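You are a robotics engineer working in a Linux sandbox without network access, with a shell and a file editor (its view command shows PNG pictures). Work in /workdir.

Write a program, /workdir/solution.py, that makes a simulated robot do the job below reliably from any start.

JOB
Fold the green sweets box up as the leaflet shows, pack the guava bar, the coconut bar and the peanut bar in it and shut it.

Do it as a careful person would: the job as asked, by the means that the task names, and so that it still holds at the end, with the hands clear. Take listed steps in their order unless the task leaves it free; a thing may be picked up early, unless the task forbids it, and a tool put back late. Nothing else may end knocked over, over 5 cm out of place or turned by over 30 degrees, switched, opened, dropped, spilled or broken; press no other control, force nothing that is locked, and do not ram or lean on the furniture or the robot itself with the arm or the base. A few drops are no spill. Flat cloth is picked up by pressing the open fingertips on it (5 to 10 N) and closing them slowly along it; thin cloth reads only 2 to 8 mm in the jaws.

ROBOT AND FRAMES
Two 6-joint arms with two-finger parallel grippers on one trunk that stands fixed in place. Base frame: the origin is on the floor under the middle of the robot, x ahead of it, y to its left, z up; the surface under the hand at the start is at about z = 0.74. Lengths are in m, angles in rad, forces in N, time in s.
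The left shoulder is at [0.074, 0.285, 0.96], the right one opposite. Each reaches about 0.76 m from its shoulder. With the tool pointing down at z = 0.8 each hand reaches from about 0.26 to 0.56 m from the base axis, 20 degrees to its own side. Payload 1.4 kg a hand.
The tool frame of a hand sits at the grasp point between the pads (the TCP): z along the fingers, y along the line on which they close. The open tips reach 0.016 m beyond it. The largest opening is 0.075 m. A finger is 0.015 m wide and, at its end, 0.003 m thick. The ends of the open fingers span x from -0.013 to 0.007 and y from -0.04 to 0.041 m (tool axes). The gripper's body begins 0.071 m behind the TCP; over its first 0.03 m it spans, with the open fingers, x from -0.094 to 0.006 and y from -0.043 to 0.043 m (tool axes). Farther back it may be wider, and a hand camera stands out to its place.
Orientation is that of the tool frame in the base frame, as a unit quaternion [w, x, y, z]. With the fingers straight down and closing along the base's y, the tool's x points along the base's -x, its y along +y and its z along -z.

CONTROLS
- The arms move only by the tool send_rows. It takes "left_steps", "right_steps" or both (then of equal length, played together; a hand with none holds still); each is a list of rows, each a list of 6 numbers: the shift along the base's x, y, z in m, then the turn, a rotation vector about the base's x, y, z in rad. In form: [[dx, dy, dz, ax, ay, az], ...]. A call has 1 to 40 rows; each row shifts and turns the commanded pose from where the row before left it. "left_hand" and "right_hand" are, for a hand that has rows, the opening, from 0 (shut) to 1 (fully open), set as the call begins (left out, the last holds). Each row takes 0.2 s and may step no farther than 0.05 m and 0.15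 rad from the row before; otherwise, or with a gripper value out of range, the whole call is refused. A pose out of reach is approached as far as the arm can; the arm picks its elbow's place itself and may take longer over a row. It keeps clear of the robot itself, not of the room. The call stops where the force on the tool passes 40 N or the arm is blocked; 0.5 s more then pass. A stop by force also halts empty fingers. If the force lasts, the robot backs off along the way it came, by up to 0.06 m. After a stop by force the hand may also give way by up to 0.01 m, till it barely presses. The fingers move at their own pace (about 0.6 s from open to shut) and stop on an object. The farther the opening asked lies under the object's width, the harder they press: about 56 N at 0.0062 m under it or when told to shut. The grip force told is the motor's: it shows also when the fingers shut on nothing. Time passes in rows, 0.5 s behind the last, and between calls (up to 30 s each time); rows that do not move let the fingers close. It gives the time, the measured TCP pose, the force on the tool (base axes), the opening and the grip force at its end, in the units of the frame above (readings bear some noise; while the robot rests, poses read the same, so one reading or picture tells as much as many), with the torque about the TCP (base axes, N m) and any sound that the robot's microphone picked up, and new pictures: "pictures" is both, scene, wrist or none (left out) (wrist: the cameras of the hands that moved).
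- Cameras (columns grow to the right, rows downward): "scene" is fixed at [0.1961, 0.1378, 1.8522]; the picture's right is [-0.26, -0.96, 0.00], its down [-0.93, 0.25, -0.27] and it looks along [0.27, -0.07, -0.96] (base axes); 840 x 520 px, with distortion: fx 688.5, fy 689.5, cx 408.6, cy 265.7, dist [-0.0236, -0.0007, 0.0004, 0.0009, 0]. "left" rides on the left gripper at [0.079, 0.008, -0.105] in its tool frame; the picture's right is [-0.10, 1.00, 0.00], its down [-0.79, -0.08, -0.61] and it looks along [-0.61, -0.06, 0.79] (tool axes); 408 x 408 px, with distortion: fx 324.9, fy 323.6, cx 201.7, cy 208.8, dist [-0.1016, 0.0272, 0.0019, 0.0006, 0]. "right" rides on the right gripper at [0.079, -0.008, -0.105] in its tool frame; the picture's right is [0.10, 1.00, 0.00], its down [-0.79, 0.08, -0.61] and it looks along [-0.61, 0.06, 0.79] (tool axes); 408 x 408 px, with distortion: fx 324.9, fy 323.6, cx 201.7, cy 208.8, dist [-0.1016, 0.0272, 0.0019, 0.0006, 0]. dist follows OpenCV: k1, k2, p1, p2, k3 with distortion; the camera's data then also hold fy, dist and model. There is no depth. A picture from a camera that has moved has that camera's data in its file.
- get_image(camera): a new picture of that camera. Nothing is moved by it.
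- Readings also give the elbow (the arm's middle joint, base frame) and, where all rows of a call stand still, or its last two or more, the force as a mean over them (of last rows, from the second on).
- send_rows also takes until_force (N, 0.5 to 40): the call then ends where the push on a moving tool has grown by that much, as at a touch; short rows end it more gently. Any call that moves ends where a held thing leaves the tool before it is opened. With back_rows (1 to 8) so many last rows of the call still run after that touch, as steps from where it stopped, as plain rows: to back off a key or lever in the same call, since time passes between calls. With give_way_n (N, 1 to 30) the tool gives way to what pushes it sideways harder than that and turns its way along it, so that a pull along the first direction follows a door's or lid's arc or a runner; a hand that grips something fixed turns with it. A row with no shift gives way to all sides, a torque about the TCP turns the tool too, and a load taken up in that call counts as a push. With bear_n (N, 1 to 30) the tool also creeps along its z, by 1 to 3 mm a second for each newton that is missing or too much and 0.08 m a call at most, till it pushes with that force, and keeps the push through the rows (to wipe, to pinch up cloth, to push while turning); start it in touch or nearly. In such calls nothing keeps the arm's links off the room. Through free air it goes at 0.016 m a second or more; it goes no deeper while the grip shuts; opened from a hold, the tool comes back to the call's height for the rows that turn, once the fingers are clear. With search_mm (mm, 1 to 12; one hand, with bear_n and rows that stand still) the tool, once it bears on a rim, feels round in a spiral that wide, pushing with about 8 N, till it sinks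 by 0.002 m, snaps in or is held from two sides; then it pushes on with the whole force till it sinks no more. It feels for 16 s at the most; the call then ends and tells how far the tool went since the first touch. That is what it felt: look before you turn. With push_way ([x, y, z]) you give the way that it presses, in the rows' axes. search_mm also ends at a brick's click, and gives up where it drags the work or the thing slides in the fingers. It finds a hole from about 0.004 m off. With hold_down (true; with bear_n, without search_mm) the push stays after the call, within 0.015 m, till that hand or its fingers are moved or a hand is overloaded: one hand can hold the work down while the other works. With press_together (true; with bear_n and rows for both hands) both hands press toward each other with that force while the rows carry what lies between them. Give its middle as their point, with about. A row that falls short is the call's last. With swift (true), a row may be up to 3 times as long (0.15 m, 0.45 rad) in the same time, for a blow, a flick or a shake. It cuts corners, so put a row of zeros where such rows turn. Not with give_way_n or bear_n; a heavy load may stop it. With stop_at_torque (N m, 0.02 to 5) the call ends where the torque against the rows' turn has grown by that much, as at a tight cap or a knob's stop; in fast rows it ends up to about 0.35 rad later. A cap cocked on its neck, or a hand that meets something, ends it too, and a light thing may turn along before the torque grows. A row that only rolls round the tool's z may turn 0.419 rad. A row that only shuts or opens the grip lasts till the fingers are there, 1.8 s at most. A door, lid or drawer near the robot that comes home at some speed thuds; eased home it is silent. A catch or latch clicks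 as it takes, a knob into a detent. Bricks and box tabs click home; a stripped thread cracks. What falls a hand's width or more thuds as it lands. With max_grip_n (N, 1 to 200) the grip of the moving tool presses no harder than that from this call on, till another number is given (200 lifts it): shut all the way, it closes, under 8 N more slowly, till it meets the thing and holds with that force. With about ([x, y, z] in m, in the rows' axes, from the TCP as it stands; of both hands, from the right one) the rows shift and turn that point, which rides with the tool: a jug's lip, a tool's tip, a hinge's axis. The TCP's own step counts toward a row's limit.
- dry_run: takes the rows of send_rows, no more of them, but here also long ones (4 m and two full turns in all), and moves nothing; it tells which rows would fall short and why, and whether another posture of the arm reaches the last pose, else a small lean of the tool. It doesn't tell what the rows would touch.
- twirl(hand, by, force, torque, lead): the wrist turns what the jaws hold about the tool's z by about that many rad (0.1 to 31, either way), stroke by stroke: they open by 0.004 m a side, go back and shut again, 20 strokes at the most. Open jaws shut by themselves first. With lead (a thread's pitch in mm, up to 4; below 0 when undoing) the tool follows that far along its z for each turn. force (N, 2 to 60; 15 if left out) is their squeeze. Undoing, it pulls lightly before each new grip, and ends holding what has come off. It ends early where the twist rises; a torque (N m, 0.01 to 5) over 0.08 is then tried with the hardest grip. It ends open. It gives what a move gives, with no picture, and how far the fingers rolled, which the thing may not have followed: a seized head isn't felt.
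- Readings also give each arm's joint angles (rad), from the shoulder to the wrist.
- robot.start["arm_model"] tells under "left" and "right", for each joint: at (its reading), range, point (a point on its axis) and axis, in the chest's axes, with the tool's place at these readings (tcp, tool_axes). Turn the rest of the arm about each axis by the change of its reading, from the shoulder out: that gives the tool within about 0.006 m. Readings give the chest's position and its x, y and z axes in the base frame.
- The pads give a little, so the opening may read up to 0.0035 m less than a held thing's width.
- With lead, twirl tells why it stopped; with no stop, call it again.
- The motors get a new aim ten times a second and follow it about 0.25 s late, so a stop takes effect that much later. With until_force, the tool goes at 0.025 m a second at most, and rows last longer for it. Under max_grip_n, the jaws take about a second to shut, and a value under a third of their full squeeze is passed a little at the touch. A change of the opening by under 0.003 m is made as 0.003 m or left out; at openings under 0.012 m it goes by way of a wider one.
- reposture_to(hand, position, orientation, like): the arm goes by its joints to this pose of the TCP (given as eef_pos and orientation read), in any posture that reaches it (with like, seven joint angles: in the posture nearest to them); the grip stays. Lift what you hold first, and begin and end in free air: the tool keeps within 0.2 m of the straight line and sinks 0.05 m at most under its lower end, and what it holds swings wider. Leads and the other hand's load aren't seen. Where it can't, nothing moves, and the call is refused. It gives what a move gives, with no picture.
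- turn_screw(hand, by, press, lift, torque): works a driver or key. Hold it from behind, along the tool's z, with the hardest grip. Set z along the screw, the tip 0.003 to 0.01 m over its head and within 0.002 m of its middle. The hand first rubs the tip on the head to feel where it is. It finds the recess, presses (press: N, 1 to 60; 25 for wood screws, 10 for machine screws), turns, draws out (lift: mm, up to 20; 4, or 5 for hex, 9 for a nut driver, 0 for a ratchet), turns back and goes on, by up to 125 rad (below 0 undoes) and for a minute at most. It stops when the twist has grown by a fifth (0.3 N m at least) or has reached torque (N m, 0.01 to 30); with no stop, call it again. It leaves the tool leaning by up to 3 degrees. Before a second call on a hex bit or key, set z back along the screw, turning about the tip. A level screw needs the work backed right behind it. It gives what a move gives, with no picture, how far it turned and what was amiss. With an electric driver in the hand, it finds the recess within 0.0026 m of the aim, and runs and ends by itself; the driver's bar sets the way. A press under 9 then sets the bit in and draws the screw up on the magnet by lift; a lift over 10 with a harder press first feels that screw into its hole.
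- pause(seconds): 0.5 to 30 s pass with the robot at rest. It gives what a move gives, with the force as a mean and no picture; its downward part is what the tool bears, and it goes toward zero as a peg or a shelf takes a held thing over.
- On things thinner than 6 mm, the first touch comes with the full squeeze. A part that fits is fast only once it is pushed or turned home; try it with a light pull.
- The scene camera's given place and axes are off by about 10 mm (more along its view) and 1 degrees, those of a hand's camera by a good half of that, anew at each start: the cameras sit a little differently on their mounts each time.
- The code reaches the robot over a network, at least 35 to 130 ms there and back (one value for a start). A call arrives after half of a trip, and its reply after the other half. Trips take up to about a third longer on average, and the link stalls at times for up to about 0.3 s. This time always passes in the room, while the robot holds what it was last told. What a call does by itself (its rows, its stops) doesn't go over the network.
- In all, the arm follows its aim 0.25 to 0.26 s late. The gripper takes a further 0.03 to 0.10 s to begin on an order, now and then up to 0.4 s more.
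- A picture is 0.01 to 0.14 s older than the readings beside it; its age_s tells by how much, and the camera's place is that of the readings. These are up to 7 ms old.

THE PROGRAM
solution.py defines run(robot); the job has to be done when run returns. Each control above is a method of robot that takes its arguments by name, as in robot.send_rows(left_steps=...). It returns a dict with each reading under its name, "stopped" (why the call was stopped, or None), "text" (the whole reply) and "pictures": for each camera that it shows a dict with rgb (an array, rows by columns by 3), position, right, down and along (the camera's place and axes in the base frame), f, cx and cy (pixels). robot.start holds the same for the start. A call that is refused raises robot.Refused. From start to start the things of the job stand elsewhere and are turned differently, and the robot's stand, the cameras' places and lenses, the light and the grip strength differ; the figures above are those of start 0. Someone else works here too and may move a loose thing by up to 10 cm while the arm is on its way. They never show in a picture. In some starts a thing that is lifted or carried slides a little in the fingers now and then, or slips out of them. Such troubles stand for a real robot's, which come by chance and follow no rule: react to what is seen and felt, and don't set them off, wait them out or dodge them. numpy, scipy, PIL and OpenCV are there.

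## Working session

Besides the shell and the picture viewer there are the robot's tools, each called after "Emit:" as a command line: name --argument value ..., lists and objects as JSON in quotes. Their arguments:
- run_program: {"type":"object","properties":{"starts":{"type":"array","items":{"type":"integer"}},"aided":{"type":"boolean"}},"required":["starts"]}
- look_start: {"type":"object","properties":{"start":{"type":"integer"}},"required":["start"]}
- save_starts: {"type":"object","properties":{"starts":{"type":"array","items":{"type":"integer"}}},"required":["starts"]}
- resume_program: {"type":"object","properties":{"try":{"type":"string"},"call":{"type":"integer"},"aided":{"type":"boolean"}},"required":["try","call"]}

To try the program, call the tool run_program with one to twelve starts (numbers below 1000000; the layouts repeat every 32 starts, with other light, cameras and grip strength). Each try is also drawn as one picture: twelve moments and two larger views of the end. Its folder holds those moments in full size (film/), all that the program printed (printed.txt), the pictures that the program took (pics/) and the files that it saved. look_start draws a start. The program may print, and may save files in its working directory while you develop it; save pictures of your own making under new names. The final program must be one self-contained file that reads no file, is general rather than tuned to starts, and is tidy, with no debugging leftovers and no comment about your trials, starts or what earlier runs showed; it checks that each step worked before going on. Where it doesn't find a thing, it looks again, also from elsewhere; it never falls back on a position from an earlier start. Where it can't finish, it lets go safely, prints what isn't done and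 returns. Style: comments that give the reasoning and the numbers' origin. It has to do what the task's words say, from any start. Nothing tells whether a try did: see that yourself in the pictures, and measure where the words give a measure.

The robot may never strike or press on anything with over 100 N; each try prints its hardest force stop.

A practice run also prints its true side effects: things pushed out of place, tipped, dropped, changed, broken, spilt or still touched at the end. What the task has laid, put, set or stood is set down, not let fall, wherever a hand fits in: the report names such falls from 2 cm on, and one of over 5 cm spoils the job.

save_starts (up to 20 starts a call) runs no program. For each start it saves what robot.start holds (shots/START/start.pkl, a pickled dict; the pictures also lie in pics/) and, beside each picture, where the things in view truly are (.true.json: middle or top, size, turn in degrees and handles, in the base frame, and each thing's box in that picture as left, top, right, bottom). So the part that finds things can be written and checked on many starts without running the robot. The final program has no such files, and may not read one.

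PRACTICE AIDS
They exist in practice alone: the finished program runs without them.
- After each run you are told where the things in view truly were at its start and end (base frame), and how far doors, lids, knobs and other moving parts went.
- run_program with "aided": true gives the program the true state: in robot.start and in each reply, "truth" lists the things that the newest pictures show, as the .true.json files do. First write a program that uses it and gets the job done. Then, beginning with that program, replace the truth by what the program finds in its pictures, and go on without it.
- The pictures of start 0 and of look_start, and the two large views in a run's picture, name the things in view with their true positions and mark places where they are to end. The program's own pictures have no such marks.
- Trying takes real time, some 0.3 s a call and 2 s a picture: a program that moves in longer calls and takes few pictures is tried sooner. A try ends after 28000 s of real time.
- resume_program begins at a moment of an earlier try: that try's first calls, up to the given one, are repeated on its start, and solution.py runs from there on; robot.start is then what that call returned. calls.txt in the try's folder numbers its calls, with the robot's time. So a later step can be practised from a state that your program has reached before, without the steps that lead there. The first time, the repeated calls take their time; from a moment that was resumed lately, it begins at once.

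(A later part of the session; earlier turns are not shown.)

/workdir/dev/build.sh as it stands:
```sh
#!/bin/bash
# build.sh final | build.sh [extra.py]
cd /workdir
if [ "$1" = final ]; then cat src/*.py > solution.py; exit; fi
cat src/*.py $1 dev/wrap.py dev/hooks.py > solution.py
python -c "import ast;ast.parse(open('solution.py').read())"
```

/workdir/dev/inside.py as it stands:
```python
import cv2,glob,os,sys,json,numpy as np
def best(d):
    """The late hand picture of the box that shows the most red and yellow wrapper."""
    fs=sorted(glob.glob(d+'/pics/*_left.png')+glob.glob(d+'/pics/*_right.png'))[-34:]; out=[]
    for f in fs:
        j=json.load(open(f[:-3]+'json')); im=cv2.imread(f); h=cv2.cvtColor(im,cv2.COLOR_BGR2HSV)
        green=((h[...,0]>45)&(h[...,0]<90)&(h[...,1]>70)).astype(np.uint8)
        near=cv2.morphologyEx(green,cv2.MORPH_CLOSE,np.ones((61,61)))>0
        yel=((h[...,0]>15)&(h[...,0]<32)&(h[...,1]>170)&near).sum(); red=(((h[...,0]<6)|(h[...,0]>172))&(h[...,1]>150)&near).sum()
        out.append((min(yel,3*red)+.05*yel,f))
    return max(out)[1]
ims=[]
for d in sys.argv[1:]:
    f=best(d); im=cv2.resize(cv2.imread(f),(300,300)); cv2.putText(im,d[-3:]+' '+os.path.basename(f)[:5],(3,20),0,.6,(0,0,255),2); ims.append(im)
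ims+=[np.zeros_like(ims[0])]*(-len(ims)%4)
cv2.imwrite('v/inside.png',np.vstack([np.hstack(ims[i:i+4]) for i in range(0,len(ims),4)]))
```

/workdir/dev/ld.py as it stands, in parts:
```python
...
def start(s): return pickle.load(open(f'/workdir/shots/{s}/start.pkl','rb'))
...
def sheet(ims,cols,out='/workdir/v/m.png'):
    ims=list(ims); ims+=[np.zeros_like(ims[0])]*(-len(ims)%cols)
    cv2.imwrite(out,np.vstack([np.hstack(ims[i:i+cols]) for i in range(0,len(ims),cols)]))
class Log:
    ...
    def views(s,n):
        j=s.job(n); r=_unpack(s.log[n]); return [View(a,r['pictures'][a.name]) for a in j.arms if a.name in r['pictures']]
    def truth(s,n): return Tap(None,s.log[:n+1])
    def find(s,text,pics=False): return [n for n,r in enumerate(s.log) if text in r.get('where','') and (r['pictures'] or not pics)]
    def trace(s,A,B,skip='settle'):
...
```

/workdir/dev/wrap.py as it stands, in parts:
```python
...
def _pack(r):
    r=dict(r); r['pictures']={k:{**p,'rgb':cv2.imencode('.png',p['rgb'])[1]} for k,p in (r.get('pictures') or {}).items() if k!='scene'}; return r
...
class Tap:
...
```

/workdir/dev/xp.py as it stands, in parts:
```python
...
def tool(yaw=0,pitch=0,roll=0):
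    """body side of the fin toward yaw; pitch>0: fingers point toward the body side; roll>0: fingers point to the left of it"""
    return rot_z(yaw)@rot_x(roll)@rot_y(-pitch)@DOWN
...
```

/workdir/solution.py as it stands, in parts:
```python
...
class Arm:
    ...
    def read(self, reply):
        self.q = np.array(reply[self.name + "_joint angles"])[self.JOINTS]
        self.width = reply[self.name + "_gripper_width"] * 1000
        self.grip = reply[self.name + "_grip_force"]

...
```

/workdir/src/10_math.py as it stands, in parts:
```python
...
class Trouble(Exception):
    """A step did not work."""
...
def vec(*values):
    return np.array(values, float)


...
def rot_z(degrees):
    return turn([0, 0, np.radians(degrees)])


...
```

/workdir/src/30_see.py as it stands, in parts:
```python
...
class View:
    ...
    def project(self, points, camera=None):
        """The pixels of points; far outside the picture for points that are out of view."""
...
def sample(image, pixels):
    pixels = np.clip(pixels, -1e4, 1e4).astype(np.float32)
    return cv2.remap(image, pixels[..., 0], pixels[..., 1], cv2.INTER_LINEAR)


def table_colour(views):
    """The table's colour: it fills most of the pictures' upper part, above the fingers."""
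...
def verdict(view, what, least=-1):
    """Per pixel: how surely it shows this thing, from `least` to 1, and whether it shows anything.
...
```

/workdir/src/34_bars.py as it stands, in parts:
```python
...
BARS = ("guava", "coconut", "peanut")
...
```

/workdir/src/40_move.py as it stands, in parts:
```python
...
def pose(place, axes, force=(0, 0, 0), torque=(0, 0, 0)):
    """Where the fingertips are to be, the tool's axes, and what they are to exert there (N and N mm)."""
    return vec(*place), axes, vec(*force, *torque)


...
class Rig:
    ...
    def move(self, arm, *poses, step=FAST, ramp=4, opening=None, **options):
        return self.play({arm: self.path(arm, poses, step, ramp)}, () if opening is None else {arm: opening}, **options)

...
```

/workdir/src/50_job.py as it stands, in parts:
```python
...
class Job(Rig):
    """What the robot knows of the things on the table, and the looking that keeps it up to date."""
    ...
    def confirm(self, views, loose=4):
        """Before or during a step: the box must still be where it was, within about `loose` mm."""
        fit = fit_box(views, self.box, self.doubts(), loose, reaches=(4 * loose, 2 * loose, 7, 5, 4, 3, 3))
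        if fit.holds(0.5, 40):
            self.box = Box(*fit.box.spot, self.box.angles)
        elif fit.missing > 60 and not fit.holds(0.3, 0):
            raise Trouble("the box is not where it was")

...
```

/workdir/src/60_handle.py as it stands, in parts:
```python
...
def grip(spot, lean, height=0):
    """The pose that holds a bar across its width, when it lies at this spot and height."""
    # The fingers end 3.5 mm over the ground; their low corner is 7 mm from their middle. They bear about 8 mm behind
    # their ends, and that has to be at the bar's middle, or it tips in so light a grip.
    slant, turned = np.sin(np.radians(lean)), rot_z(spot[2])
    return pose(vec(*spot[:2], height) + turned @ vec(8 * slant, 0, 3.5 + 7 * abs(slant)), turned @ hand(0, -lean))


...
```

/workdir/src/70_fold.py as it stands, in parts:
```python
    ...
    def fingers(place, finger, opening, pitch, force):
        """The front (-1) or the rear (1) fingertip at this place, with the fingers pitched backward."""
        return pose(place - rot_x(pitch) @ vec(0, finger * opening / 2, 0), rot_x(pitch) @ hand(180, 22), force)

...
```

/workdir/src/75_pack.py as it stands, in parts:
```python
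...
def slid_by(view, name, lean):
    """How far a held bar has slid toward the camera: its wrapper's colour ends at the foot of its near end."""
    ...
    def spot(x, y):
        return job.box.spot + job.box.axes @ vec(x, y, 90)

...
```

```bash
cd /workdir; timeout 200 dev/x <<'E'
s=start(1000); j=Job(Tap(None,[_pack(s)]))
class V(View):
    @property
    def camera(s): return s.arm.camera(s.q)
for d in sorted(glob.glob('runs/089_*')+glob.glob('runs/09[12]_*')):
    d+='/pics/'; fs=sorted(f for f in os.listdir(d) if f.endswith('.json')); out=[]
    def load(f,a):
        p=json.load(open(d+f)); p['rgb']=cv2.imread(d+f[:-4]+'png')[...,::-1].copy(); return V(a,p)
    for a in j.arms: a.table_colour=table_colour([load(f,a) for f in [f for f in fs if a.name in f and 'true' not in f][1:5]])
    k=0
    for f in fs:
        if 'scene' in f or 'true' in f: continue
        p=json.load(open(d+f)); pos=np.array(p['position'])*1000
        if p['along'][0]>.85 and p['along'][2]>-.4 and abs(pos[1]+20)<90 and 870<pos[2]<915 and pos[0]<310 and int(f[:3])>300:
            v=load(f,j.left if 'left' in f else j.right)
            name=max(BARS,key=lambda n:verdict(v,n).prod(2)[130:200,160:240].mean()); out.append(f'{name[0]} {slid_by(v,name,32)}')
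    print(d[5:17],*out,sep=' | ',flush=True)
E
```

```text
089_start212 | g -17 | c -19 | p -17
089_start213 | g -8 | c -20 | p -8
089_start214 | g -5 | c -20 | p -7
089_start215 | g -12 | c -15 | p -4
089_start216 | g 1 | c -20 | p -6
089_start217 | c -20
089_start218 | g 8 | c -20 | p 7
089_start219 | g -7 | c -12 | p -15
089_start220 | g -12 | c -20 | p -7
089_start221 | g -12 | c -20 | p -10
089_start222 | g -16 | c -20 | p -14
089_start223 | g -11 | c -14 | p 1
091_start235 | g 3 | c -20 | p -1
091_start244 | g -9 | c -20 | p -5
091_start249
091_start254 | g 1 | c -20 | p 5
092_start224 | g -18 | c -20 | p -20
092_start227 | g -11 | c -16 | p -8
092_start228 | g -20 | c -20 | p -16
092_start229 | g -4 | c -20 | p -1
092_start234 | g 1 | c -20 | p 5
092_start238 | g -4 | c -20 | p -2
092_start242 | g -4 | c -12 | p 5
092_start251 | g 5 | c -20 | p -1
```

```bash
cd /workdir; dev/e <<'E'
rep('''    votes = sample(verdict(view, name), view.project((foot - gripped) @ turned @ tool.T + place))
    return slides[np.minimum(votes.prod(2), 1).sum(1).cumsum().argmax()]
''','''    pixels = view.project((foot - gripped) @ turned @ tool.T + place)
    votes = {what: sample(verdict(view, what), pixels).prod(2) for what in ("card", "guava", "peanut")}
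    votes["coconut"] = -np.max([*votes.values()], axis=0)       # in shade, white takes on any tint
    return slides[votes[name].sum(1).cumsum().argmax()]
''')
E
timeout 250 dev/x <<'E'
ims=[]
for d in sorted(glob.glob('runs/08[0-4]_start*/log.pkl')+glob.glob('runs/07[6-9]_start*/log.pkl'))[::-1]:
    run=d.split('/')[1]
    if run.startswith('081'): continue
    L=Log(run); out=[]
    for n in L.find('pack:',True):
        if not L.log[n]['where'].startswith('pack:'): continue
        v=L.views(n)[0]; name=v.arm.carries
        if not name: continue
        s=slid_by(v,name,32); tr=None
        for m in range(n+3,min(n+22,len(L.log))):
            T={t['name']:t for t in L.log[m].get('truth',[])}
            if name+' bar' in T and 'green sweets box' in T:
                b=T['green sweets box']; loc=(vec(*T[name+' bar']['centre'])-b['centre'])*1000@rot_z(b['yaw']); tr=round(-3-loc[1]); break
        out.append(f'{name[0]} {s} ({tr})')
        if name=='coconut' and len(ims)<12:
            im=v.picture['rgb'][...,::-1].copy(); (place,tool),(g,t,_)=v.arm.pose(v.q),grip(np.zeros(3),32)
            for k,col in ((0,(255,0,0)),(s,(0,0,255))):
                p=v.project((np.array([[-42.5-k,-21,0],[-42.5-k,21,0]])-g)@t@tool.T+place); cv2.line(im,*[tuple(np.rint(q).astype(int)) for q in p],col,1)
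            cv2.putText(im,run,(3,20),0,.6,(0,0,255),2); ims.append(im[:290,40:380])
    print(run,*out,sep=' | ',flush=True)
sheet(ims,4)
E
```

```text
084_start210 | g -8 (-5) | c 11 (19) | p -7 (2)
084_start202 | g 0 (0) | c 0 (3) | p -5 (-1)
082_start89 | g -3 (0) | c 1 (1) | p -5 (0)
082_start157 | g 0 (3) | c 0 (1) | p -5 (-2)
082_start153 | g -2 (0) | c -3 (-1) | p 1 (5)
082_start150 | g -7 (0) | c 1 (3) | p 5 (3)
082_start147 | g -2 (-3) | c 4 (1) | p -3 (-3)
082_start144 | g -2 (3) | c -1 (1) | p -4 (-2)
080_start97
080_start89
080_start72
080_start22
080_start125
080_start124
080_start122
080_start121
080_start111
080_start109
080_start107
080_start104
079_start92
078_start93
077_start93
076_start93
```

View /workdir/v/m.png

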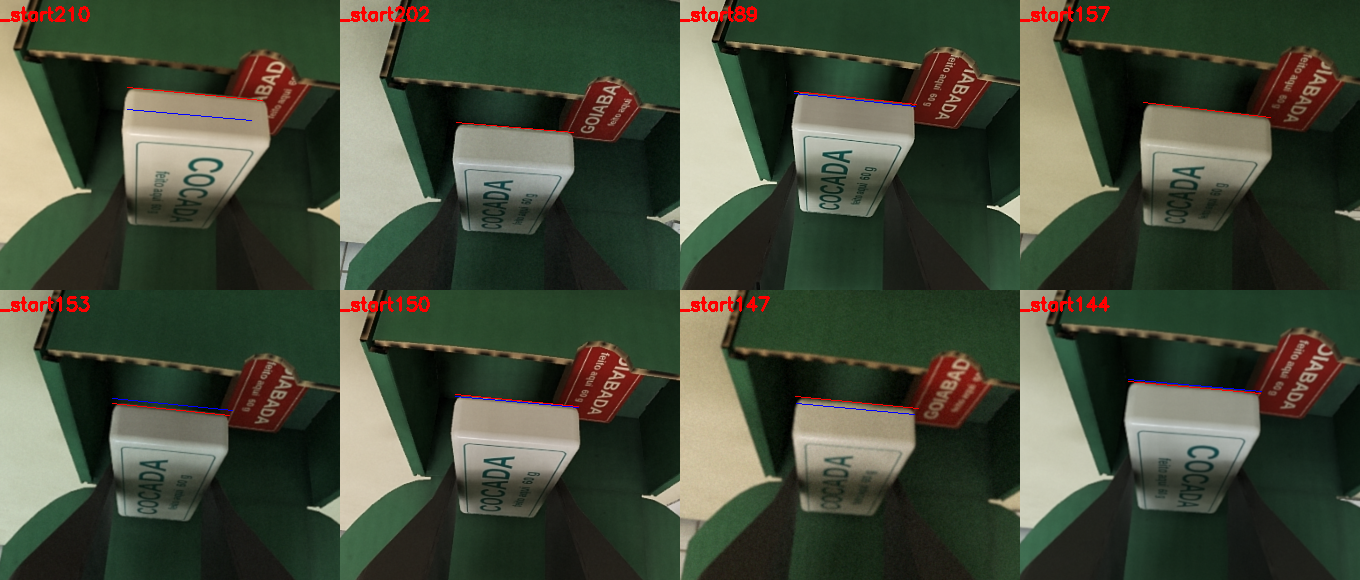

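```bash
cd /workdir; cat > dev/slid.py <<'E'
_slid=slid_by; _forced=set()
def slid_by(view,name,lean):
    s=_slid(view,name,lean); print(TAP.n,'SLID',name,s)
    if name!='coconut' and name not in _forced: _forced.add(name); return 20
    return s
E
dev/e dev/slid.py <<'E'
rep('''        job.confirm(job.move(arm, grip(spot(x, -15), lean, over), step=20, look=True))
        # A bar may have slid in the fingers. So it goes down nearer to the lid, where there is no edge to catch on,
        # and where it is not under the tuck flap later.
''','''        views = job.move(arm, grip(spot(x, -15), lean, over), step=20, look=True)
        job.confirm(views)
        # The bar goes down as near to the lid as the gripper can, which leaves 11 mm to where the tuck flap comes.
        # One that has slid is gripped afresh; if that changes nothing twice, the reading is taken to be wrong.
        if slid_by(views[0], name, lean) > 6 and job.regripped.count(name) < 2:
            job.regripped.append(name)
            raise Trouble(f"the {name} bar has slid in the fingers")
''')
rep('''        self.surveys = 0
''','''        self.regripped = []         # their names, once for each time that they were set down for a better grip
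        self.surveys = 0
''')
rep('''before=set_straight, after=Job.find_bars, tries=6)''','''before=set_straight, after=Job.find_bars, tries=8)''')
E
sed -n 17,60p src/75_pack.py
```

```text
def slid_by(view, name, lean):
    """How far a held bar has slid toward the camera: its wrapper's colour ends at the foot of its near end."""
    (place, tool), (gripped, turned, _) = view.arm.pose(view.q), grip(np.zeros(3), lean)
    slides = np.arange(-20, 31)
    foot = vec(-1, 0, 0) * (BAR[0] / 2 + slides)[:, None, None] + vec(0, 1, 0) * np.arange(-12, 13, 4)[:, None]
    pixels = view.project((foot - gripped) @ turned @ tool.T + place)
    votes = {what: sample(verdict(view, what), pixels).prod(2) for what in ("card", "guava", "peanut")}
    votes["coconut"] = -np.max([*votes.values()], axis=0)       # in shade, white takes on any tint
    return slides[votes[name].sum(1).cumsum().argmax()]


def pack(job, name):
    """Lay a bar in the box, lifting it no sooner and no higher than the walls ask."""
    if way_to_grip(job, name, (PACKING_LEAN,)) is None:
        park(job, name, needed_room(job))
    arm, lean, start = pick_up(job, name, (PACKING_LEAN,))
    x, height = place_in_box(job)

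    def spot(x, y):
        return job.box.spot + job.box.axes @ vec(x, y, 90)

    beside, over = spot(-150 * arm.side, -15), 80           # the walls are 64 mm high
    carry(job, arm, lean, start, beside)
    job.move(arm, grip(beside, lean, over), step=20)
    check_grip(arm)
    try:
        views = job.move(arm, grip(spot(x, -15), lean, over), step=20, look=True)
        job.confirm(views)
        # The bar goes down as near to the lid as the gripper can, which leaves 11 mm to where the tuck flap comes.
        # One that has slid is gripped afresh; if that changes nothing twice, the reading is taken to be wrong.
        if slid_by(views[0], name, lean) > 6 and job.regripped.count(name) < 2:
            job.regripped.append(name)
            raise Trouble(f"the {name} bar has slid in the fingers")
        job.move(arm, grip(spot(x, 3), lean, over - 6), step=20)
        job.settle(arm)
        put_down(job, arm, grip(spot(x, 4), lean, height), opening=50)
    finally:
        if holds_bar(arm):          # it did not go in: it is to be set down on the table, not on a wall
            job.move(arm, job.risen(arm, over + 30), grip(beside, lean, over + 30), step=20)
```

Emit:
run_program --starts '[227,210]' --aided true

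```text
start 227: the program ran to its end; ended at 1293 s after 624 calls; force stops 1, the hardest at 40 N; side effects: none; picture: runs/093_start227/film.png
truly, at the start (base frame, m): green sweets box middle [0.322, -0.055, 0.741], turned -79.0 degrees; guava bar middle [0.497, 0.176, 0.748], turned -38.0 degrees; green sweets box inside top [0.325, -0.055, 0.743], turned -79.0 degrees; coconut bar middle [0.351, -0.364, 0.748], turned -8.0 degrees; peanut bar middle [0.4, 0.282, 0.748], turned -146.0 degrees; green sweets box right outer wall middle [0.344, -0.168, 0.741], turned to -0.0 degrees (shut 90.0, open 0.0); green sweets box right front ear middle [0.257, -0.175, 0.741], turned to -0.0 degrees (shut 90.0, open 0.0); green sweets box left inner wall middle [0.286, 0.125, 0.741], turned to 0.0 degrees (shut 90.0, open 0.0); green sweets box right wall top middle [0.351, -0.202, 0.741], turned to 0.0 degrees (shut 90.0, open 0.0); green sweets box front wall middle [0.236, -0.072, 0.741], turned to 0.0 degrees (shut 90.0, open 0.0); green sweets box left wall top middle [0.292, 0.092, 0.741], turned to 0.0 degrees (shut 90.0, open 0.0); green sweets box right back ear middle [0.427, -0.141, 0.741], turned to 0.0 degrees (shut 90.0, open 0.0); green sweets box right inner wall middle [0.358, -0.236, 0.741], turned to 0.0 degrees (shut 90.0, open 0.0); green sweets box left back ear middle [0.386, 0.065, 0.741], turned to 0.0 degrees (shut 90.0, open 0.0); green sweets box left outer wall middle [0.299, 0.057, 0.741], turned to -0.0 degrees (shut 90.0, open 0.0); green sweets box back wall middle [0.408, -0.038, 0.741], turned to -0.0 degrees (shut 90.0, open 0.0)
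truly, at the end (base frame, m): green sweets box middle [0.405, -0.033, 0.741], turned -90.0 degrees; green sweets box left wall top middle [0.405, 0.047, 0.805], turned to 80.7 degrees (shut 90.0, open 0.0); green sweets box right wall top middle [0.405, -0.113, 0.805], turned to 80.6 degrees (shut 90.0, open 0.0); green sweets box left outer wall middle [0.405, 0.051, 0.773], turned to 89.6 degrees (shut 90.0, open 0.0); green sweets box right outer wall middle [0.405, -0.116, 0.773], turned to 89.6 degrees (shut 90.0, open 0.0); green sweets box left lid wing middle [0.406, 0.04, 0.779], turned to 89.1 degrees (shut 90.0, open 0.0); green sweets box left inner wall middle [0.405, 0.044, 0.775], turned to 98.5 degrees (shut 90.0, open 0.0); green sweets box right lid wing middle [0.406, -0.105, 0.779], turned to 89.1 degrees (shut 90.0, open 0.0); green sweets box right inner wall middle [0.405, -0.109, 0.775], turned to 98.6 degrees (shut 90.0, open 0.0); green sweets box lid middle [0.405, -0.033, 0.802], turned to 91.3 degrees (shut 90.0, open 0.0); green sweets box front wall middle [0.348, -0.033, 0.773], turned to 89.3 degrees (shut 90.0, open 0.0); green sweets box tuck flap middle [0.351, -0.033, 0.772], turned to 88.3 degrees (shut 90.0, open 0.0); green sweets box back wall middle [0.461, -0.033, 0.773], turned to 91.1 degrees (shut 90.0, open 0.0); leaflet middle [0.728, 0.274, 0.873], turned -100.0 degrees
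truly, parts that move: green sweets box right outer wall turns from 90 (shut) to 0 (open) degrees: -0 at the start, -0.1 to 90.5 on the way, 89.6 at the end; green sweets box right front ear turns from 90 (shut) to 0 (open) degrees: -0 at the start, -29.4 to 172 on the way, 89.5 at the end; green sweets box left inner wall turns from 90 (shut) to 0 (open) degrees: 0 at the start, 0 to 108.6 on the way, 98.5 at the end; green sweets box right wall top turns from 90 (shut) to 0 (open) degrees: 0 at the start, -0.1 to 99.2 on the way, 80.6 at the end; green sweets box front wall turns from 90 (shut) to 0 (open) degrees: 0 at the start, 0 to 148.8 on the way, 89.3 at the end; green sweets box left wall top turns from 90 (shut) to 0 (open) degrees: 0 at the start, 0 to 99 on the way, 80.7 at the end; green sweets box right back ear turns from 90 (shut) to 0 (open) degrees: 0 at the start, -21.4 to 161.5 on the way, 89.5 at the end; green sweets box right inner wall turns from 90 (shut) to 0 (open) degrees: 0 at the start, -0.1 to 111.6 on the way, 98.6 at the end
troubles 4 | The box is folded, packed and shut.

start 210: the program ran to its end; ended at 1274 s after 621 calls; force stops 0; side effects: none; picture: runs/093_start210/film.png
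truly, at the start (base frame, m): green sweets box middle [0.484, 0.058, 0.741], turned -156.0 degrees; guava bar middle [0.495, 0.383, 0.748], turned -170.0 degrees; green sweets box inside top [0.486, 0.054, 0.743], turned -156.0 degrees; coconut bar middle [0.433, -0.299, 0.748], turned -72.0 degrees; peanut bar middle [0.459, 0.253, 0.748], turned -132.0 degrees; green sweets box right inner wall middle [0.316, -0.018, 0.741], turned to 0.0 degrees (shut 90.0, open 0.0); green sweets box right wall top middle [0.348, -0.004, 0.741], turned to 0.0 degrees (shut 90.0, open 0.0); green sweets box right outer wall middle [0.379, 0.01, 0.741], turned to -0.0 degrees (shut 90.0, open 0.0); green sweets box right back ear middle [0.424, -0.065, 0.741], turned to 0.0 degrees (shut 90.0, open 0.0); green sweets box right front ear middle [0.353, 0.093, 0.741], turned to -0.0 degrees (shut 90.0, open 0.0); green sweets box right lid wing middle [0.469, -0.141, 0.741], turned to 0.0 degrees (shut 90.0, open 0.0); green sweets box back wall middle [0.52, -0.023, 0.741], turned to -0.0 degrees (shut 90.0, open 0.0); green sweets box front wall middle [0.448, 0.137, 0.741], turned to 0.0 degrees (shut 90.0, open 0.0); green sweets box lid middle [0.556, -0.101, 0.741], turned to -0.0 degrees (shut 90.0, open 0.0); green sweets box tuck flap middle [0.59, -0.177, 0.741], turned to -0.0 degrees (shut 90.0, open 0.0); green sweets box left back ear middle [0.615, 0.022, 0.741], turned to 0.0 degrees (shut 90.0, open 0.0)
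truly, at the end (base frame, m): green sweets box right wall top middle [0.425, -0.089, 0.805], turned to 80.8 degrees (shut 90.0, open 0.0); green sweets box left wall top middle [0.428, 0.072, 0.805], turned to 79.8 degrees (shut 90.0, open 0.0); green sweets box right outer wall middle [0.425, -0.092, 0.773], turned to 89.6 degrees (shut 90.0, open 0.0); green sweets box right lid wing middle [0.427, -0.081, 0.779], turned to 89.3 degrees (shut 90.0, open 0.0); green sweets box right inner wall middle [0.426, -0.085, 0.775], turned to 98.4 degrees (shut 90.0, open 0.0); green sweets box left outer wall middle [0.428, 0.075, 0.773], turned to 89.6 degrees (shut 90.0, open 0.0); green sweets box left lid wing middle [0.429, 0.064, 0.779], turned to 89.1 degrees (shut 90.0, open 0.0); green sweets box left inner wall middle [0.428, 0.068, 0.775], turned to 99.5 degrees (shut 90.0, open 0.0); green sweets box lid middle [0.427, -0.008, 0.802], turned to 91.2 degrees (shut 90.0, open 0.0); green sweets box front wall middle [0.37, -0.007, 0.773], turned to 89.2 degrees (shut 90.0, open 0.0); green sweets box tuck flap middle [0.373, -0.008, 0.772], turned to 88.3 degrees (shut 90.0, open 0.0); green sweets box back wall middle [0.483, -0.009, 0.773], turned to 91.2 degrees (shut 90.0, open 0.0)
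truly, parts that move: green sweets box right inner wall turns from 90 (shut) to 0 (open) degrees: 0 at the start, -0.1 to 111 on the way, 98.4 at the end; green sweets box right wall top turns from 90 (shut) to 0 (open) degrees: 0 at the start, -0.1 to 99.2 on the way, 80.8 at the end; green sweets box right outer wall turns from 90 (shut) to 0 (open) degrees: -0 at the start, -0.1 to 90.5 on the way, 89.6 at the end; green sweets box right back ear turns from 90 (shut) to 0 (open) degrees: 0 at the start, -22.9 to 162.5 on the way, 89.5 at the end; green sweets box right front ear turns from 90 (shut) to 0 (open) degrees: -0 at the start, -32.5 to 172 on the way, 89.5 at the end; green sweets box right lid wing turns from 90 (shut) to 0 (open) degrees: 0 at the start, -1.4 to 167.9 on the way, 89.3 at the end; green sweets box back wall turns from 90 (shut) to 0 (open) degrees: -0 at the start, -0.2 to 146.4 on the way, 91.2 at the end; green sweets box front wall turns from 90 (shut) to 0 (open) degrees: 0 at the start, 0 to 149.5 on the way, 89.2 at the end
troubles 3 | The box is folded, packed and shut.
```

```bash
cd /workdir; for s in 227 210; do echo == $s; grep -E "SLID|Trouble|STOP|heard.*thud" runs/093_start$s/full.txt | cut -c1-200; done; timeout 60 dev/x <<'E'
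for run in ('093_start227','093_start210'):
    L=Log(run); T=L.truth(len(L.log)-1).T
    for m in range(len(L.log)-1,0,-1):
        T={t['name']:t for t in L.log[m].get('truth',[])}
        if all(n+' bar' in T for n in BARS) and 'green sweets box' in T:
            b=T['green sweets box']; print(run,m,[((vec(*T[n+' bar']['centre'])-b['centre'])*1000@rot_z(b['yaw'])).round() for n in BARS]); break
    for n,r in enumerate(L.log):
        if r.get('stopped') and 'force' in r['stopped']: L.trace(n-3,n+3)
E
```

```text
== 227
116 STOP pry:26 stopped in row 16 (left hand):  40 N 
Trouble on the way to lift the front's edge: a hand was stopped on its way.
[89/23 -2,0,-0] 357 SLID guava -4
Trouble on the way to pack the guava bar: the guava bar has slid in the fingers.
[89/31 -2,0,-0] 391 SLID guava 3
417 STOP carry:12 stopped in row 19 (right hand): the held thing left the tool; the commanded pose is now the measured one
Trouble on the way to pack the coconut bar: a hand was stopped on its way.
[106/15 -2,-0,-0] 446 SLID coconut 5
[104/25 -1,-0,0] 475 SLID peanut -7
Trouble on the way to pack the peanut bar: the peanut bar has slid in the fingers.
[106/19 -1,-1,-0] 505 SLID peanut 0
612 STOP insist:9 stopped in row 1 (right hand): the held thing left the tool; the commanded pose is now the measured one
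616 STOP insist:9 stopped in row 1 (right hand): the held thing left the tool; the commanded pose is now the measured one
== 210
[107/22 -1,1,-0] 344 SLID guava 2
Trouble on the way to pack the guava bar: the guava bar has slid in the fingers.
Trouble on the way to pack the guava bar: the guava bar is not where it was.
[95/22 -0,-3,-1] 414 SLID guava -2
[104/10 -1,-0,-0] 440 SLID coconut 2
[131/16 -2,-0,0] 467 SLID peanut -6
Trouble on the way to pack the peanut bar: the peanut bar has slid in the fingers.
[125/20 -1,-1,-0] 497 SLID peanut -1
093_start227 598 [array([-26.,   1.,  10.]), array([26., -5., 10.]), array([ 1.,  1., 27.])]
113 pry:21 L -25,-91,1 g -28,-87,0 F -1,1,22 w75 box 359,-25,-175,0,0  
114 pry:22 L -25,-90,1 g -28,-87,0 F 0,-1,23 w67 box 358,-22,-175,1,0  
115 pry:25 L -22,-93,-3 g -28,-87,0 F -0,1,26 w67  
116 pry:26 L -27,-83,28 g -28,-79,25 F -0,1,1 w59 F20 STOP 
117 ease:2  
118 release:2 R 76,163,192 g 79,163,190 F -1,-0,-0 w75  
119 rest:4 R 68,389,231 g 71,388,230 F 2,-1,-2 w75  
093_start210 621 [array([-27.,   7.,  10.]), array([27.,  0., 10.]), array([ 1.,  5., 27.])]
```

```bash
cd /workdir; dev/e <<'E'
rep('''        # One that has slid is gripped afresh; if that changes nothing twice, the reading is taken to be wrong.
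''','''        # One that has slid by over half of that is gripped afresh; a third such reading is taken to be wrong.
''')
E
dev/build.sh final; python -c "import ast;ast.parse(open('solution.py').read())"; awk 'length>120' solution.py | wc -l; grep -nE "open\(|pickle|truth|TAP|imwrite" solution.py; diff solution.py bak/final_091.py; cp solution.py bak/final_094.py; cp -r src bak/src_094
```

```text
0
988d987
<         self.regripped = []         # their names, once for each time that they were set down for a better grip
1924,1934d1922
< def slid_by(view, name, lean):
<     """How far a held bar has slid toward the camera: its wrapper's colour ends at the foot of its near end."""
<     (place, tool), (gripped, turned, _) = view.arm.pose(view.q), grip(np.zeros(3), lean)
<     slides = np.arange(-20, 31)
<     foot = vec(-1, 0, 0) * (BAR[0] / 2 + slides)[:, None, None] + vec(0, 1, 0) * np.arange(-12, 13, 4)[:, None]
<     pixels = view.project((foot - gripped) @ turned @ tool.T + place)
<     votes = {what: sample(verdict(view, what), pixels).prod(2) for what in ("card", "guava", "peanut")}
<     votes["coconut"] = -np.max([*votes.values()], axis=0)       # in shade, white takes on any tint
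<     return slides[votes[name].sum(1).cumsum().argmax()]
< 
< 
1950,1956c1938,1940
<         views = job.move(arm, grip(spot(x, -15), lean, over), step=20, look=True)
<         job.confirm(views)
<         # The bar goes down as near to the lid as the gripper can, which leaves 11 mm to where the tuck flap comes.
<         # One that has slid by over half of that is gripped afresh; a third such reading is taken to be wrong.
<         if slid_by(views[0], name, lean) > 6 and job.regripped.count(name) < 2:
<             job.regripped.append(name)
<             raise Trouble(f"the {name} bar has slid in the fingers")
---
>         job.confirm(job.move(arm, grip(spot(x, -15), lean, over), step=20, look=True))
>         # A bar may have slid in the fingers. So it goes down nearer to the lid, where there is no edge to catch on,
>         # and where it is not under the tuck flap later.
2014c1998
<                    before=set_straight, after=Job.find_bars, tries=8)
---
>                    before=set_straight, after=Job.find_bars, tries=6)
```

Emit:
run_program --starts '[259,264]'

```text
start 259: the program ran to its end; ended at 1151 s after 573 calls; force stops 1, the hardest at 40 N; side effects: none; picture: runs/094_start259/film.png
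truly, at the start (base frame, m): green sweets box middle [0.322, -0.055, 0.741], turned -79.0 degrees; guava bar middle [0.497, 0.176, 0.748], turned -38.0 degrees; green sweets box inside top [0.325, -0.055, 0.743], turned -79.0 degrees; coconut bar middle [0.351, -0.364, 0.748], turned -8.0 degrees; peanut bar middle [0.4, 0.282, 0.748], turned -146.0 degrees; green sweets box left wall top middle [0.292, 0.092, 0.741], turned to 0.0 degrees (shut 90.0, open 0.0); green sweets box left inner wall middle [0.286, 0.125, 0.741], turned to 0.0 degrees (shut 90.0, open 0.0); green sweets box left outer wall middle [0.299, 0.057, 0.741], turned to -0.0 degrees (shut 90.0, open 0.0); green sweets box right outer wall middle [0.344, -0.168, 0.741], turned to -0.0 degrees (shut 90.0, open 0.0); green sweets box left back ear middle [0.386, 0.065, 0.741], turned to 0.0 degrees (shut 90.0, open 0.0); green sweets box right front ear middle [0.257, -0.175, 0.741], turned to -0.0 degrees (shut 90.0, open 0.0); green sweets box right wall top middle [0.351, -0.202, 0.741], turned to 0.0 degrees (shut 90.0, open 0.0); green sweets box front wall middle [0.236, -0.072, 0.741], turned to 0.0 degrees (shut 90.0, open 0.0); green sweets box right back ear middle [0.427, -0.141, 0.741], turned to 0.0 degrees (shut 90.0, open 0.0); green sweets box back wall middle [0.408, -0.038, 0.741], turned to -0.0 degrees (shut 90.0, open 0.0); green sweets box left front ear middle [0.216, 0.031, 0.741], turned to -0.0 degrees (shut 90.0, open 0.0)
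truly, at the end (base frame, m): green sweets box middle [0.397, -0.023, 0.741], turned -89.0 degrees; green sweets box left wall top middle [0.395, 0.058, 0.805], turned to 80.7 degrees (shut 90.0, open 0.0); green sweets box right wall top middle [0.399, -0.103, 0.805], turned to 80.5 degrees (shut 90.0, open 0.0); green sweets box left outer wall middle [0.395, 0.061, 0.773], turned to 89.6 degrees (shut 90.0, open 0.0); green sweets box right outer wall middle [0.399, -0.106, 0.773], turned to 89.6 degrees (shut 90.0, open 0.0); green sweets box left lid wing middle [0.396, 0.05, 0.779], turned to 89.1 degrees (shut 90.0, open 0.0); green sweets box right lid wing middle [0.4, -0.095, 0.779], turned to 89.2 degrees (shut 90.0, open 0.0); green sweets box left inner wall middle [0.395, 0.054, 0.775], turned to 98.6 degrees (shut 90.0, open 0.0); green sweets box right inner wall middle [0.399, -0.099, 0.775], turned to 98.7 degrees (shut 90.0, open 0.0); green sweets box lid middle [0.397, -0.023, 0.802], turned to 91.2 degrees (shut 90.0, open 0.0); green sweets box front wall middle [0.34, -0.024, 0.773], turned to 89.2 degrees (shut 90.0, open 0.0); green sweets box tuck flap middle [0.343, -0.024, 0.772], turned to 88.4 degrees (shut 90.0, open 0.0); green sweets box back wall middle [0.453, -0.021, 0.773], turned to 91.2 degrees (shut 90.0, open 0.0)
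truly, parts that move: green sweets box left wall top turns from 90 (shut) to 0 (open) degrees: 0 at the start, 0 to 99.4 on the way, 80.7 at the end; green sweets box left inner wall turns from 90 (shut) to 0 (open) degrees: 0 at the start, 0 to 110.5 on the way, 98.6 at the end; green sweets box left outer wall turns from 90 (shut) to 0 (open) degrees: -0 at the start, -0.1 to 90.4 on the way, 89.6 at the end; green sweets box right outer wall turns from 90 (shut) to 0 (open) degrees: -0 at the start, -0.1 to 90.5 on the way, 89.6 at the end; green sweets box left back ear turns from 90 (shut) to 0 (open) degrees: 0 at the start, -12.3 to 161.6 on the way, 89.5 at the end; green sweets box right front ear turns from 90 (shut) to 0 (open) degrees: -0 at the start, -33.8 to 172 on the way, 89.5 at the end; green sweets box right wall top turns from 90 (shut) to 0 (open) degrees: 0 at the start, 0 to 99.2 on the way, 80.5 at the end; green sweets box front wall turns from 90 (shut) to 0 (open) degrees: 0 at the start, 0 to 149.9 on the way, 89.2 at the end
Trouble on the way to lift the front's edge: a hand was stopped on its way.
Trouble on the way to pack the coconut bar: the coconut bar has slid in the fingers.
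The box is folded, packed and shut.

start 264: the program ran to its end; ended at 1116 s after 537 calls; force stops 0; side effects: none; picture: runs/094_start264/film.png
truly, at the start (base frame, m): green sweets box middle [0.317, -0.024, 0.741], turned -106.0 degrees; guava bar middle [0.271, 0.224, 0.748], turned 150.0 degrees; green sweets box inside top [0.321, -0.025, 0.743], turned -106.0 degrees; coconut bar middle [0.276, -0.314, 0.748], turned 89.0 degrees; peanut bar middle [0.473, 0.197, 0.748], turned -86.0 degrees; green sweets box left inner wall middle [0.367, 0.153, 0.741], turned to 0.0 degrees (shut 90.0, open 0.0); green sweets box left wall top middle [0.357, 0.12, 0.741], turned to 0.0 degrees (shut 90.0, open 0.0); green sweets box left front ear middle [0.262, 0.1, 0.741], turned to -0.0 degrees (shut 90.0, open 0.0); green sweets box left outer wall middle [0.348, 0.087, 0.741], turned to -0.0 degrees (shut 90.0, open 0.0); green sweets box right wall top middle [0.276, -0.168, 0.741], turned to 0.0 degrees (shut 90.0, open 0.0); green sweets box right outer wall middle [0.286, -0.135, 0.741], turned to -0.0 degrees (shut 90.0, open 0.0); green sweets box right inner wall middle [0.267, -0.201, 0.741], turned to 0.0 degrees (shut 90.0, open 0.0); green sweets box right back ear middle [0.372, -0.149, 0.741], turned to 0.0 degrees (shut 90.0, open 0.0); green sweets box left back ear middle [0.429, 0.054, 0.741], turned to 0.0 degrees (shut 90.0, open 0.0); green sweets box front wall middle [0.232, 0.0, 0.741], turned to 0.0 degrees (shut 90.0, open 0.0); green sweets box right front ear middle [0.205, -0.102, 0.741], turned to -0.0 degrees (shut 90.0, open 0.0)
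truly, at the end (base frame, m): green sweets box right wall top middle [0.401, -0.101, 0.805], turned to 80.7 degrees (shut 90.0, open 0.0); green sweets box left wall top middle [0.409, 0.059, 0.805], turned to 80.8 degrees (shut 90.0, open 0.0); green sweets box right outer wall middle [0.401, -0.104, 0.773], turned to 89.6 degrees (shut 90.0, open 0.0); green sweets box left outer wall middle [0.41, 0.062, 0.773], turned to 89.6 degrees (shut 90.0, open 0.0); green sweets box right lid wing middle [0.402, -0.093, 0.779], turned to 91.2 degrees (shut 90.0, open 0.0); green sweets box left lid wing middle [0.41, 0.051, 0.779], turned to 90.3 degrees (shut 90.0, open 0.0); green sweets box right inner wall middle [0.401, -0.097, 0.775], turned to 98.6 degrees (shut 90.0, open 0.0); green sweets box left inner wall middle [0.409, 0.055, 0.775], turned to 98.4 degrees (shut 90.0, open 0.0); green sweets box lid middle [0.405, -0.021, 0.802], turned to 91.3 degrees (shut 90.0, open 0.0); green sweets box front wall middle [0.348, -0.018, 0.773], turned to 89.3 degrees (shut 90.0, open 0.0); green sweets box tuck flap middle [0.351, -0.018, 0.772], turned to 88.3 degrees (shut 90.0, open 0.0); green sweets box back wall middle [0.461, -0.024, 0.773], turned to 91.1 degrees (shut 90.0, open 0.0); leaflet middle [0.718, 0.27, 0.873], turned -88.0 degrees
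truly, parts that move: green sweets box left inner wall turns from 90 (shut) to 0 (open) degrees: 0 at the start, 0 to 111.4 on the way, 98.4 at the end; green sweets box left wall top turns from 90 (shut) to 0 (open) degrees: 0 at the start, 0 to 99.2 on the way, 80.8 at the end; green sweets box left front ear turns from 90 (shut) to 0 (open) degrees: -0 at the start, -55.7 to 172 on the way, 89.5 at the end; green sweets box left outer wall turns from 90 (shut) to 0 (open) degrees: -0 at the start, -0.1 to 90.4 on the way, 89.6 at the end; green sweets box right wall top turns from 90 (shut) to 0 (open) degrees: 0 at the start, 0 to 99.2 on the way, 80.7 at the end; green sweets box right outer wall turns from 90 (shut) to 0 (open) degrees: -0 at the start, -0.1 to 90.5 on the way, 89.6 at the end; green sweets box right inner wall turns from 90 (shut) to 0 (open) degrees: 0 at the start, 0 to 111.4 on the way, 98.6 at the end; green sweets box right back ear turns from 90 (shut) to 0 (open) degrees: 0 at the start, -19.5 to 161.5 on the way, 89.5 at the end
Trouble on the way to pack the coconut bar: the coconut bar is not where it was.
Trouble on the way to pack the coconut bar: the coconut bar is not where it was.
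The box is folded, packed and shut.
```

```bash
cd /workdir && cmp solution.py bak/final_094.py && echo same && python -m py_compile solution.py && wc -l solution.py && grep -n -i -E "open\(|pickle|imwrite|truth|\.save\(" solution.py | head; ls runs | tail -8
```

```text
same
2042 solution.py
092_start234
092_start238
092_start242
092_start251
093_start210
093_start227
094_start259
094_start264
```

```bash
cd /workdir && timeout 120 python dev/inside.py runs/092_start* runs/094_start* ; ls -la v/inside.png
```

```text
-rw-r--r-- 1 agent agent 1240171 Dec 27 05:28 v/inside.png
```

View /workdir/v/inside.png

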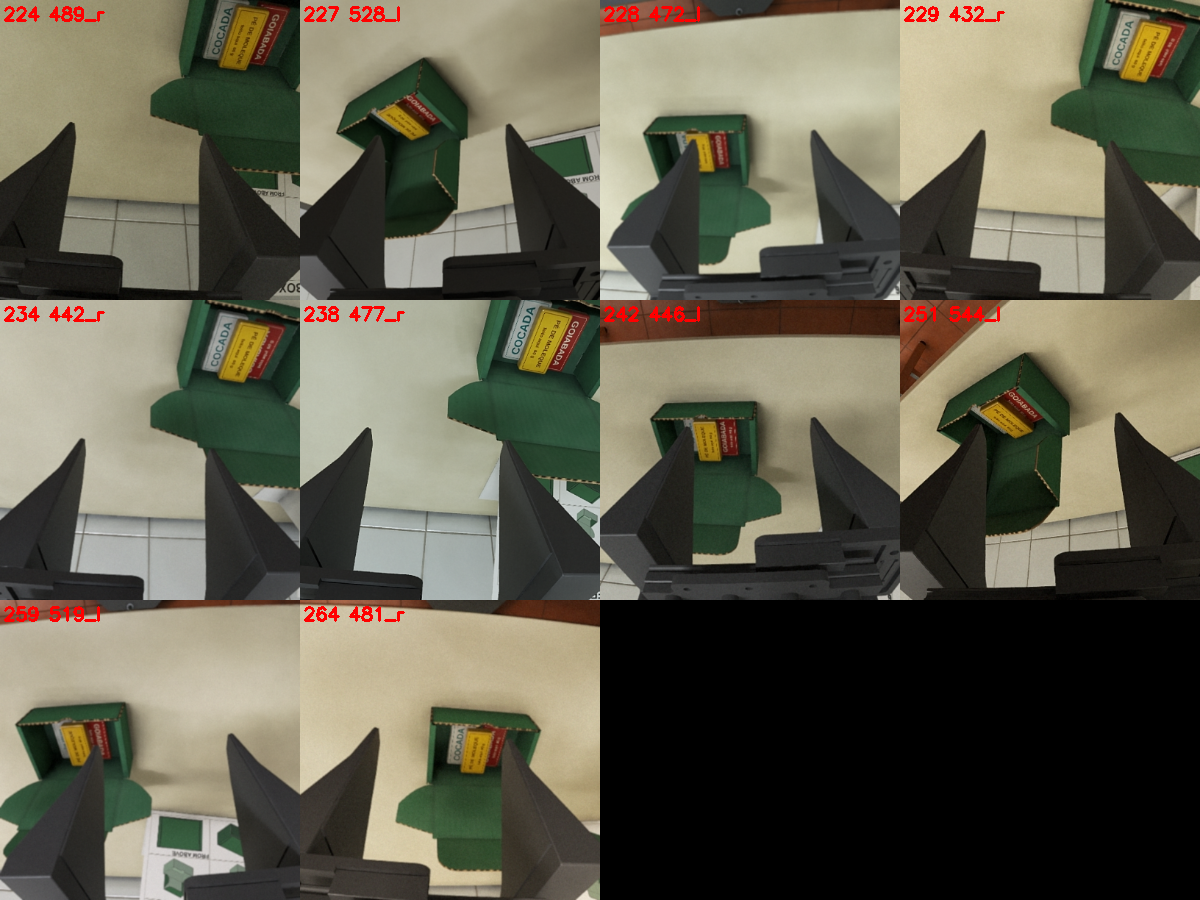

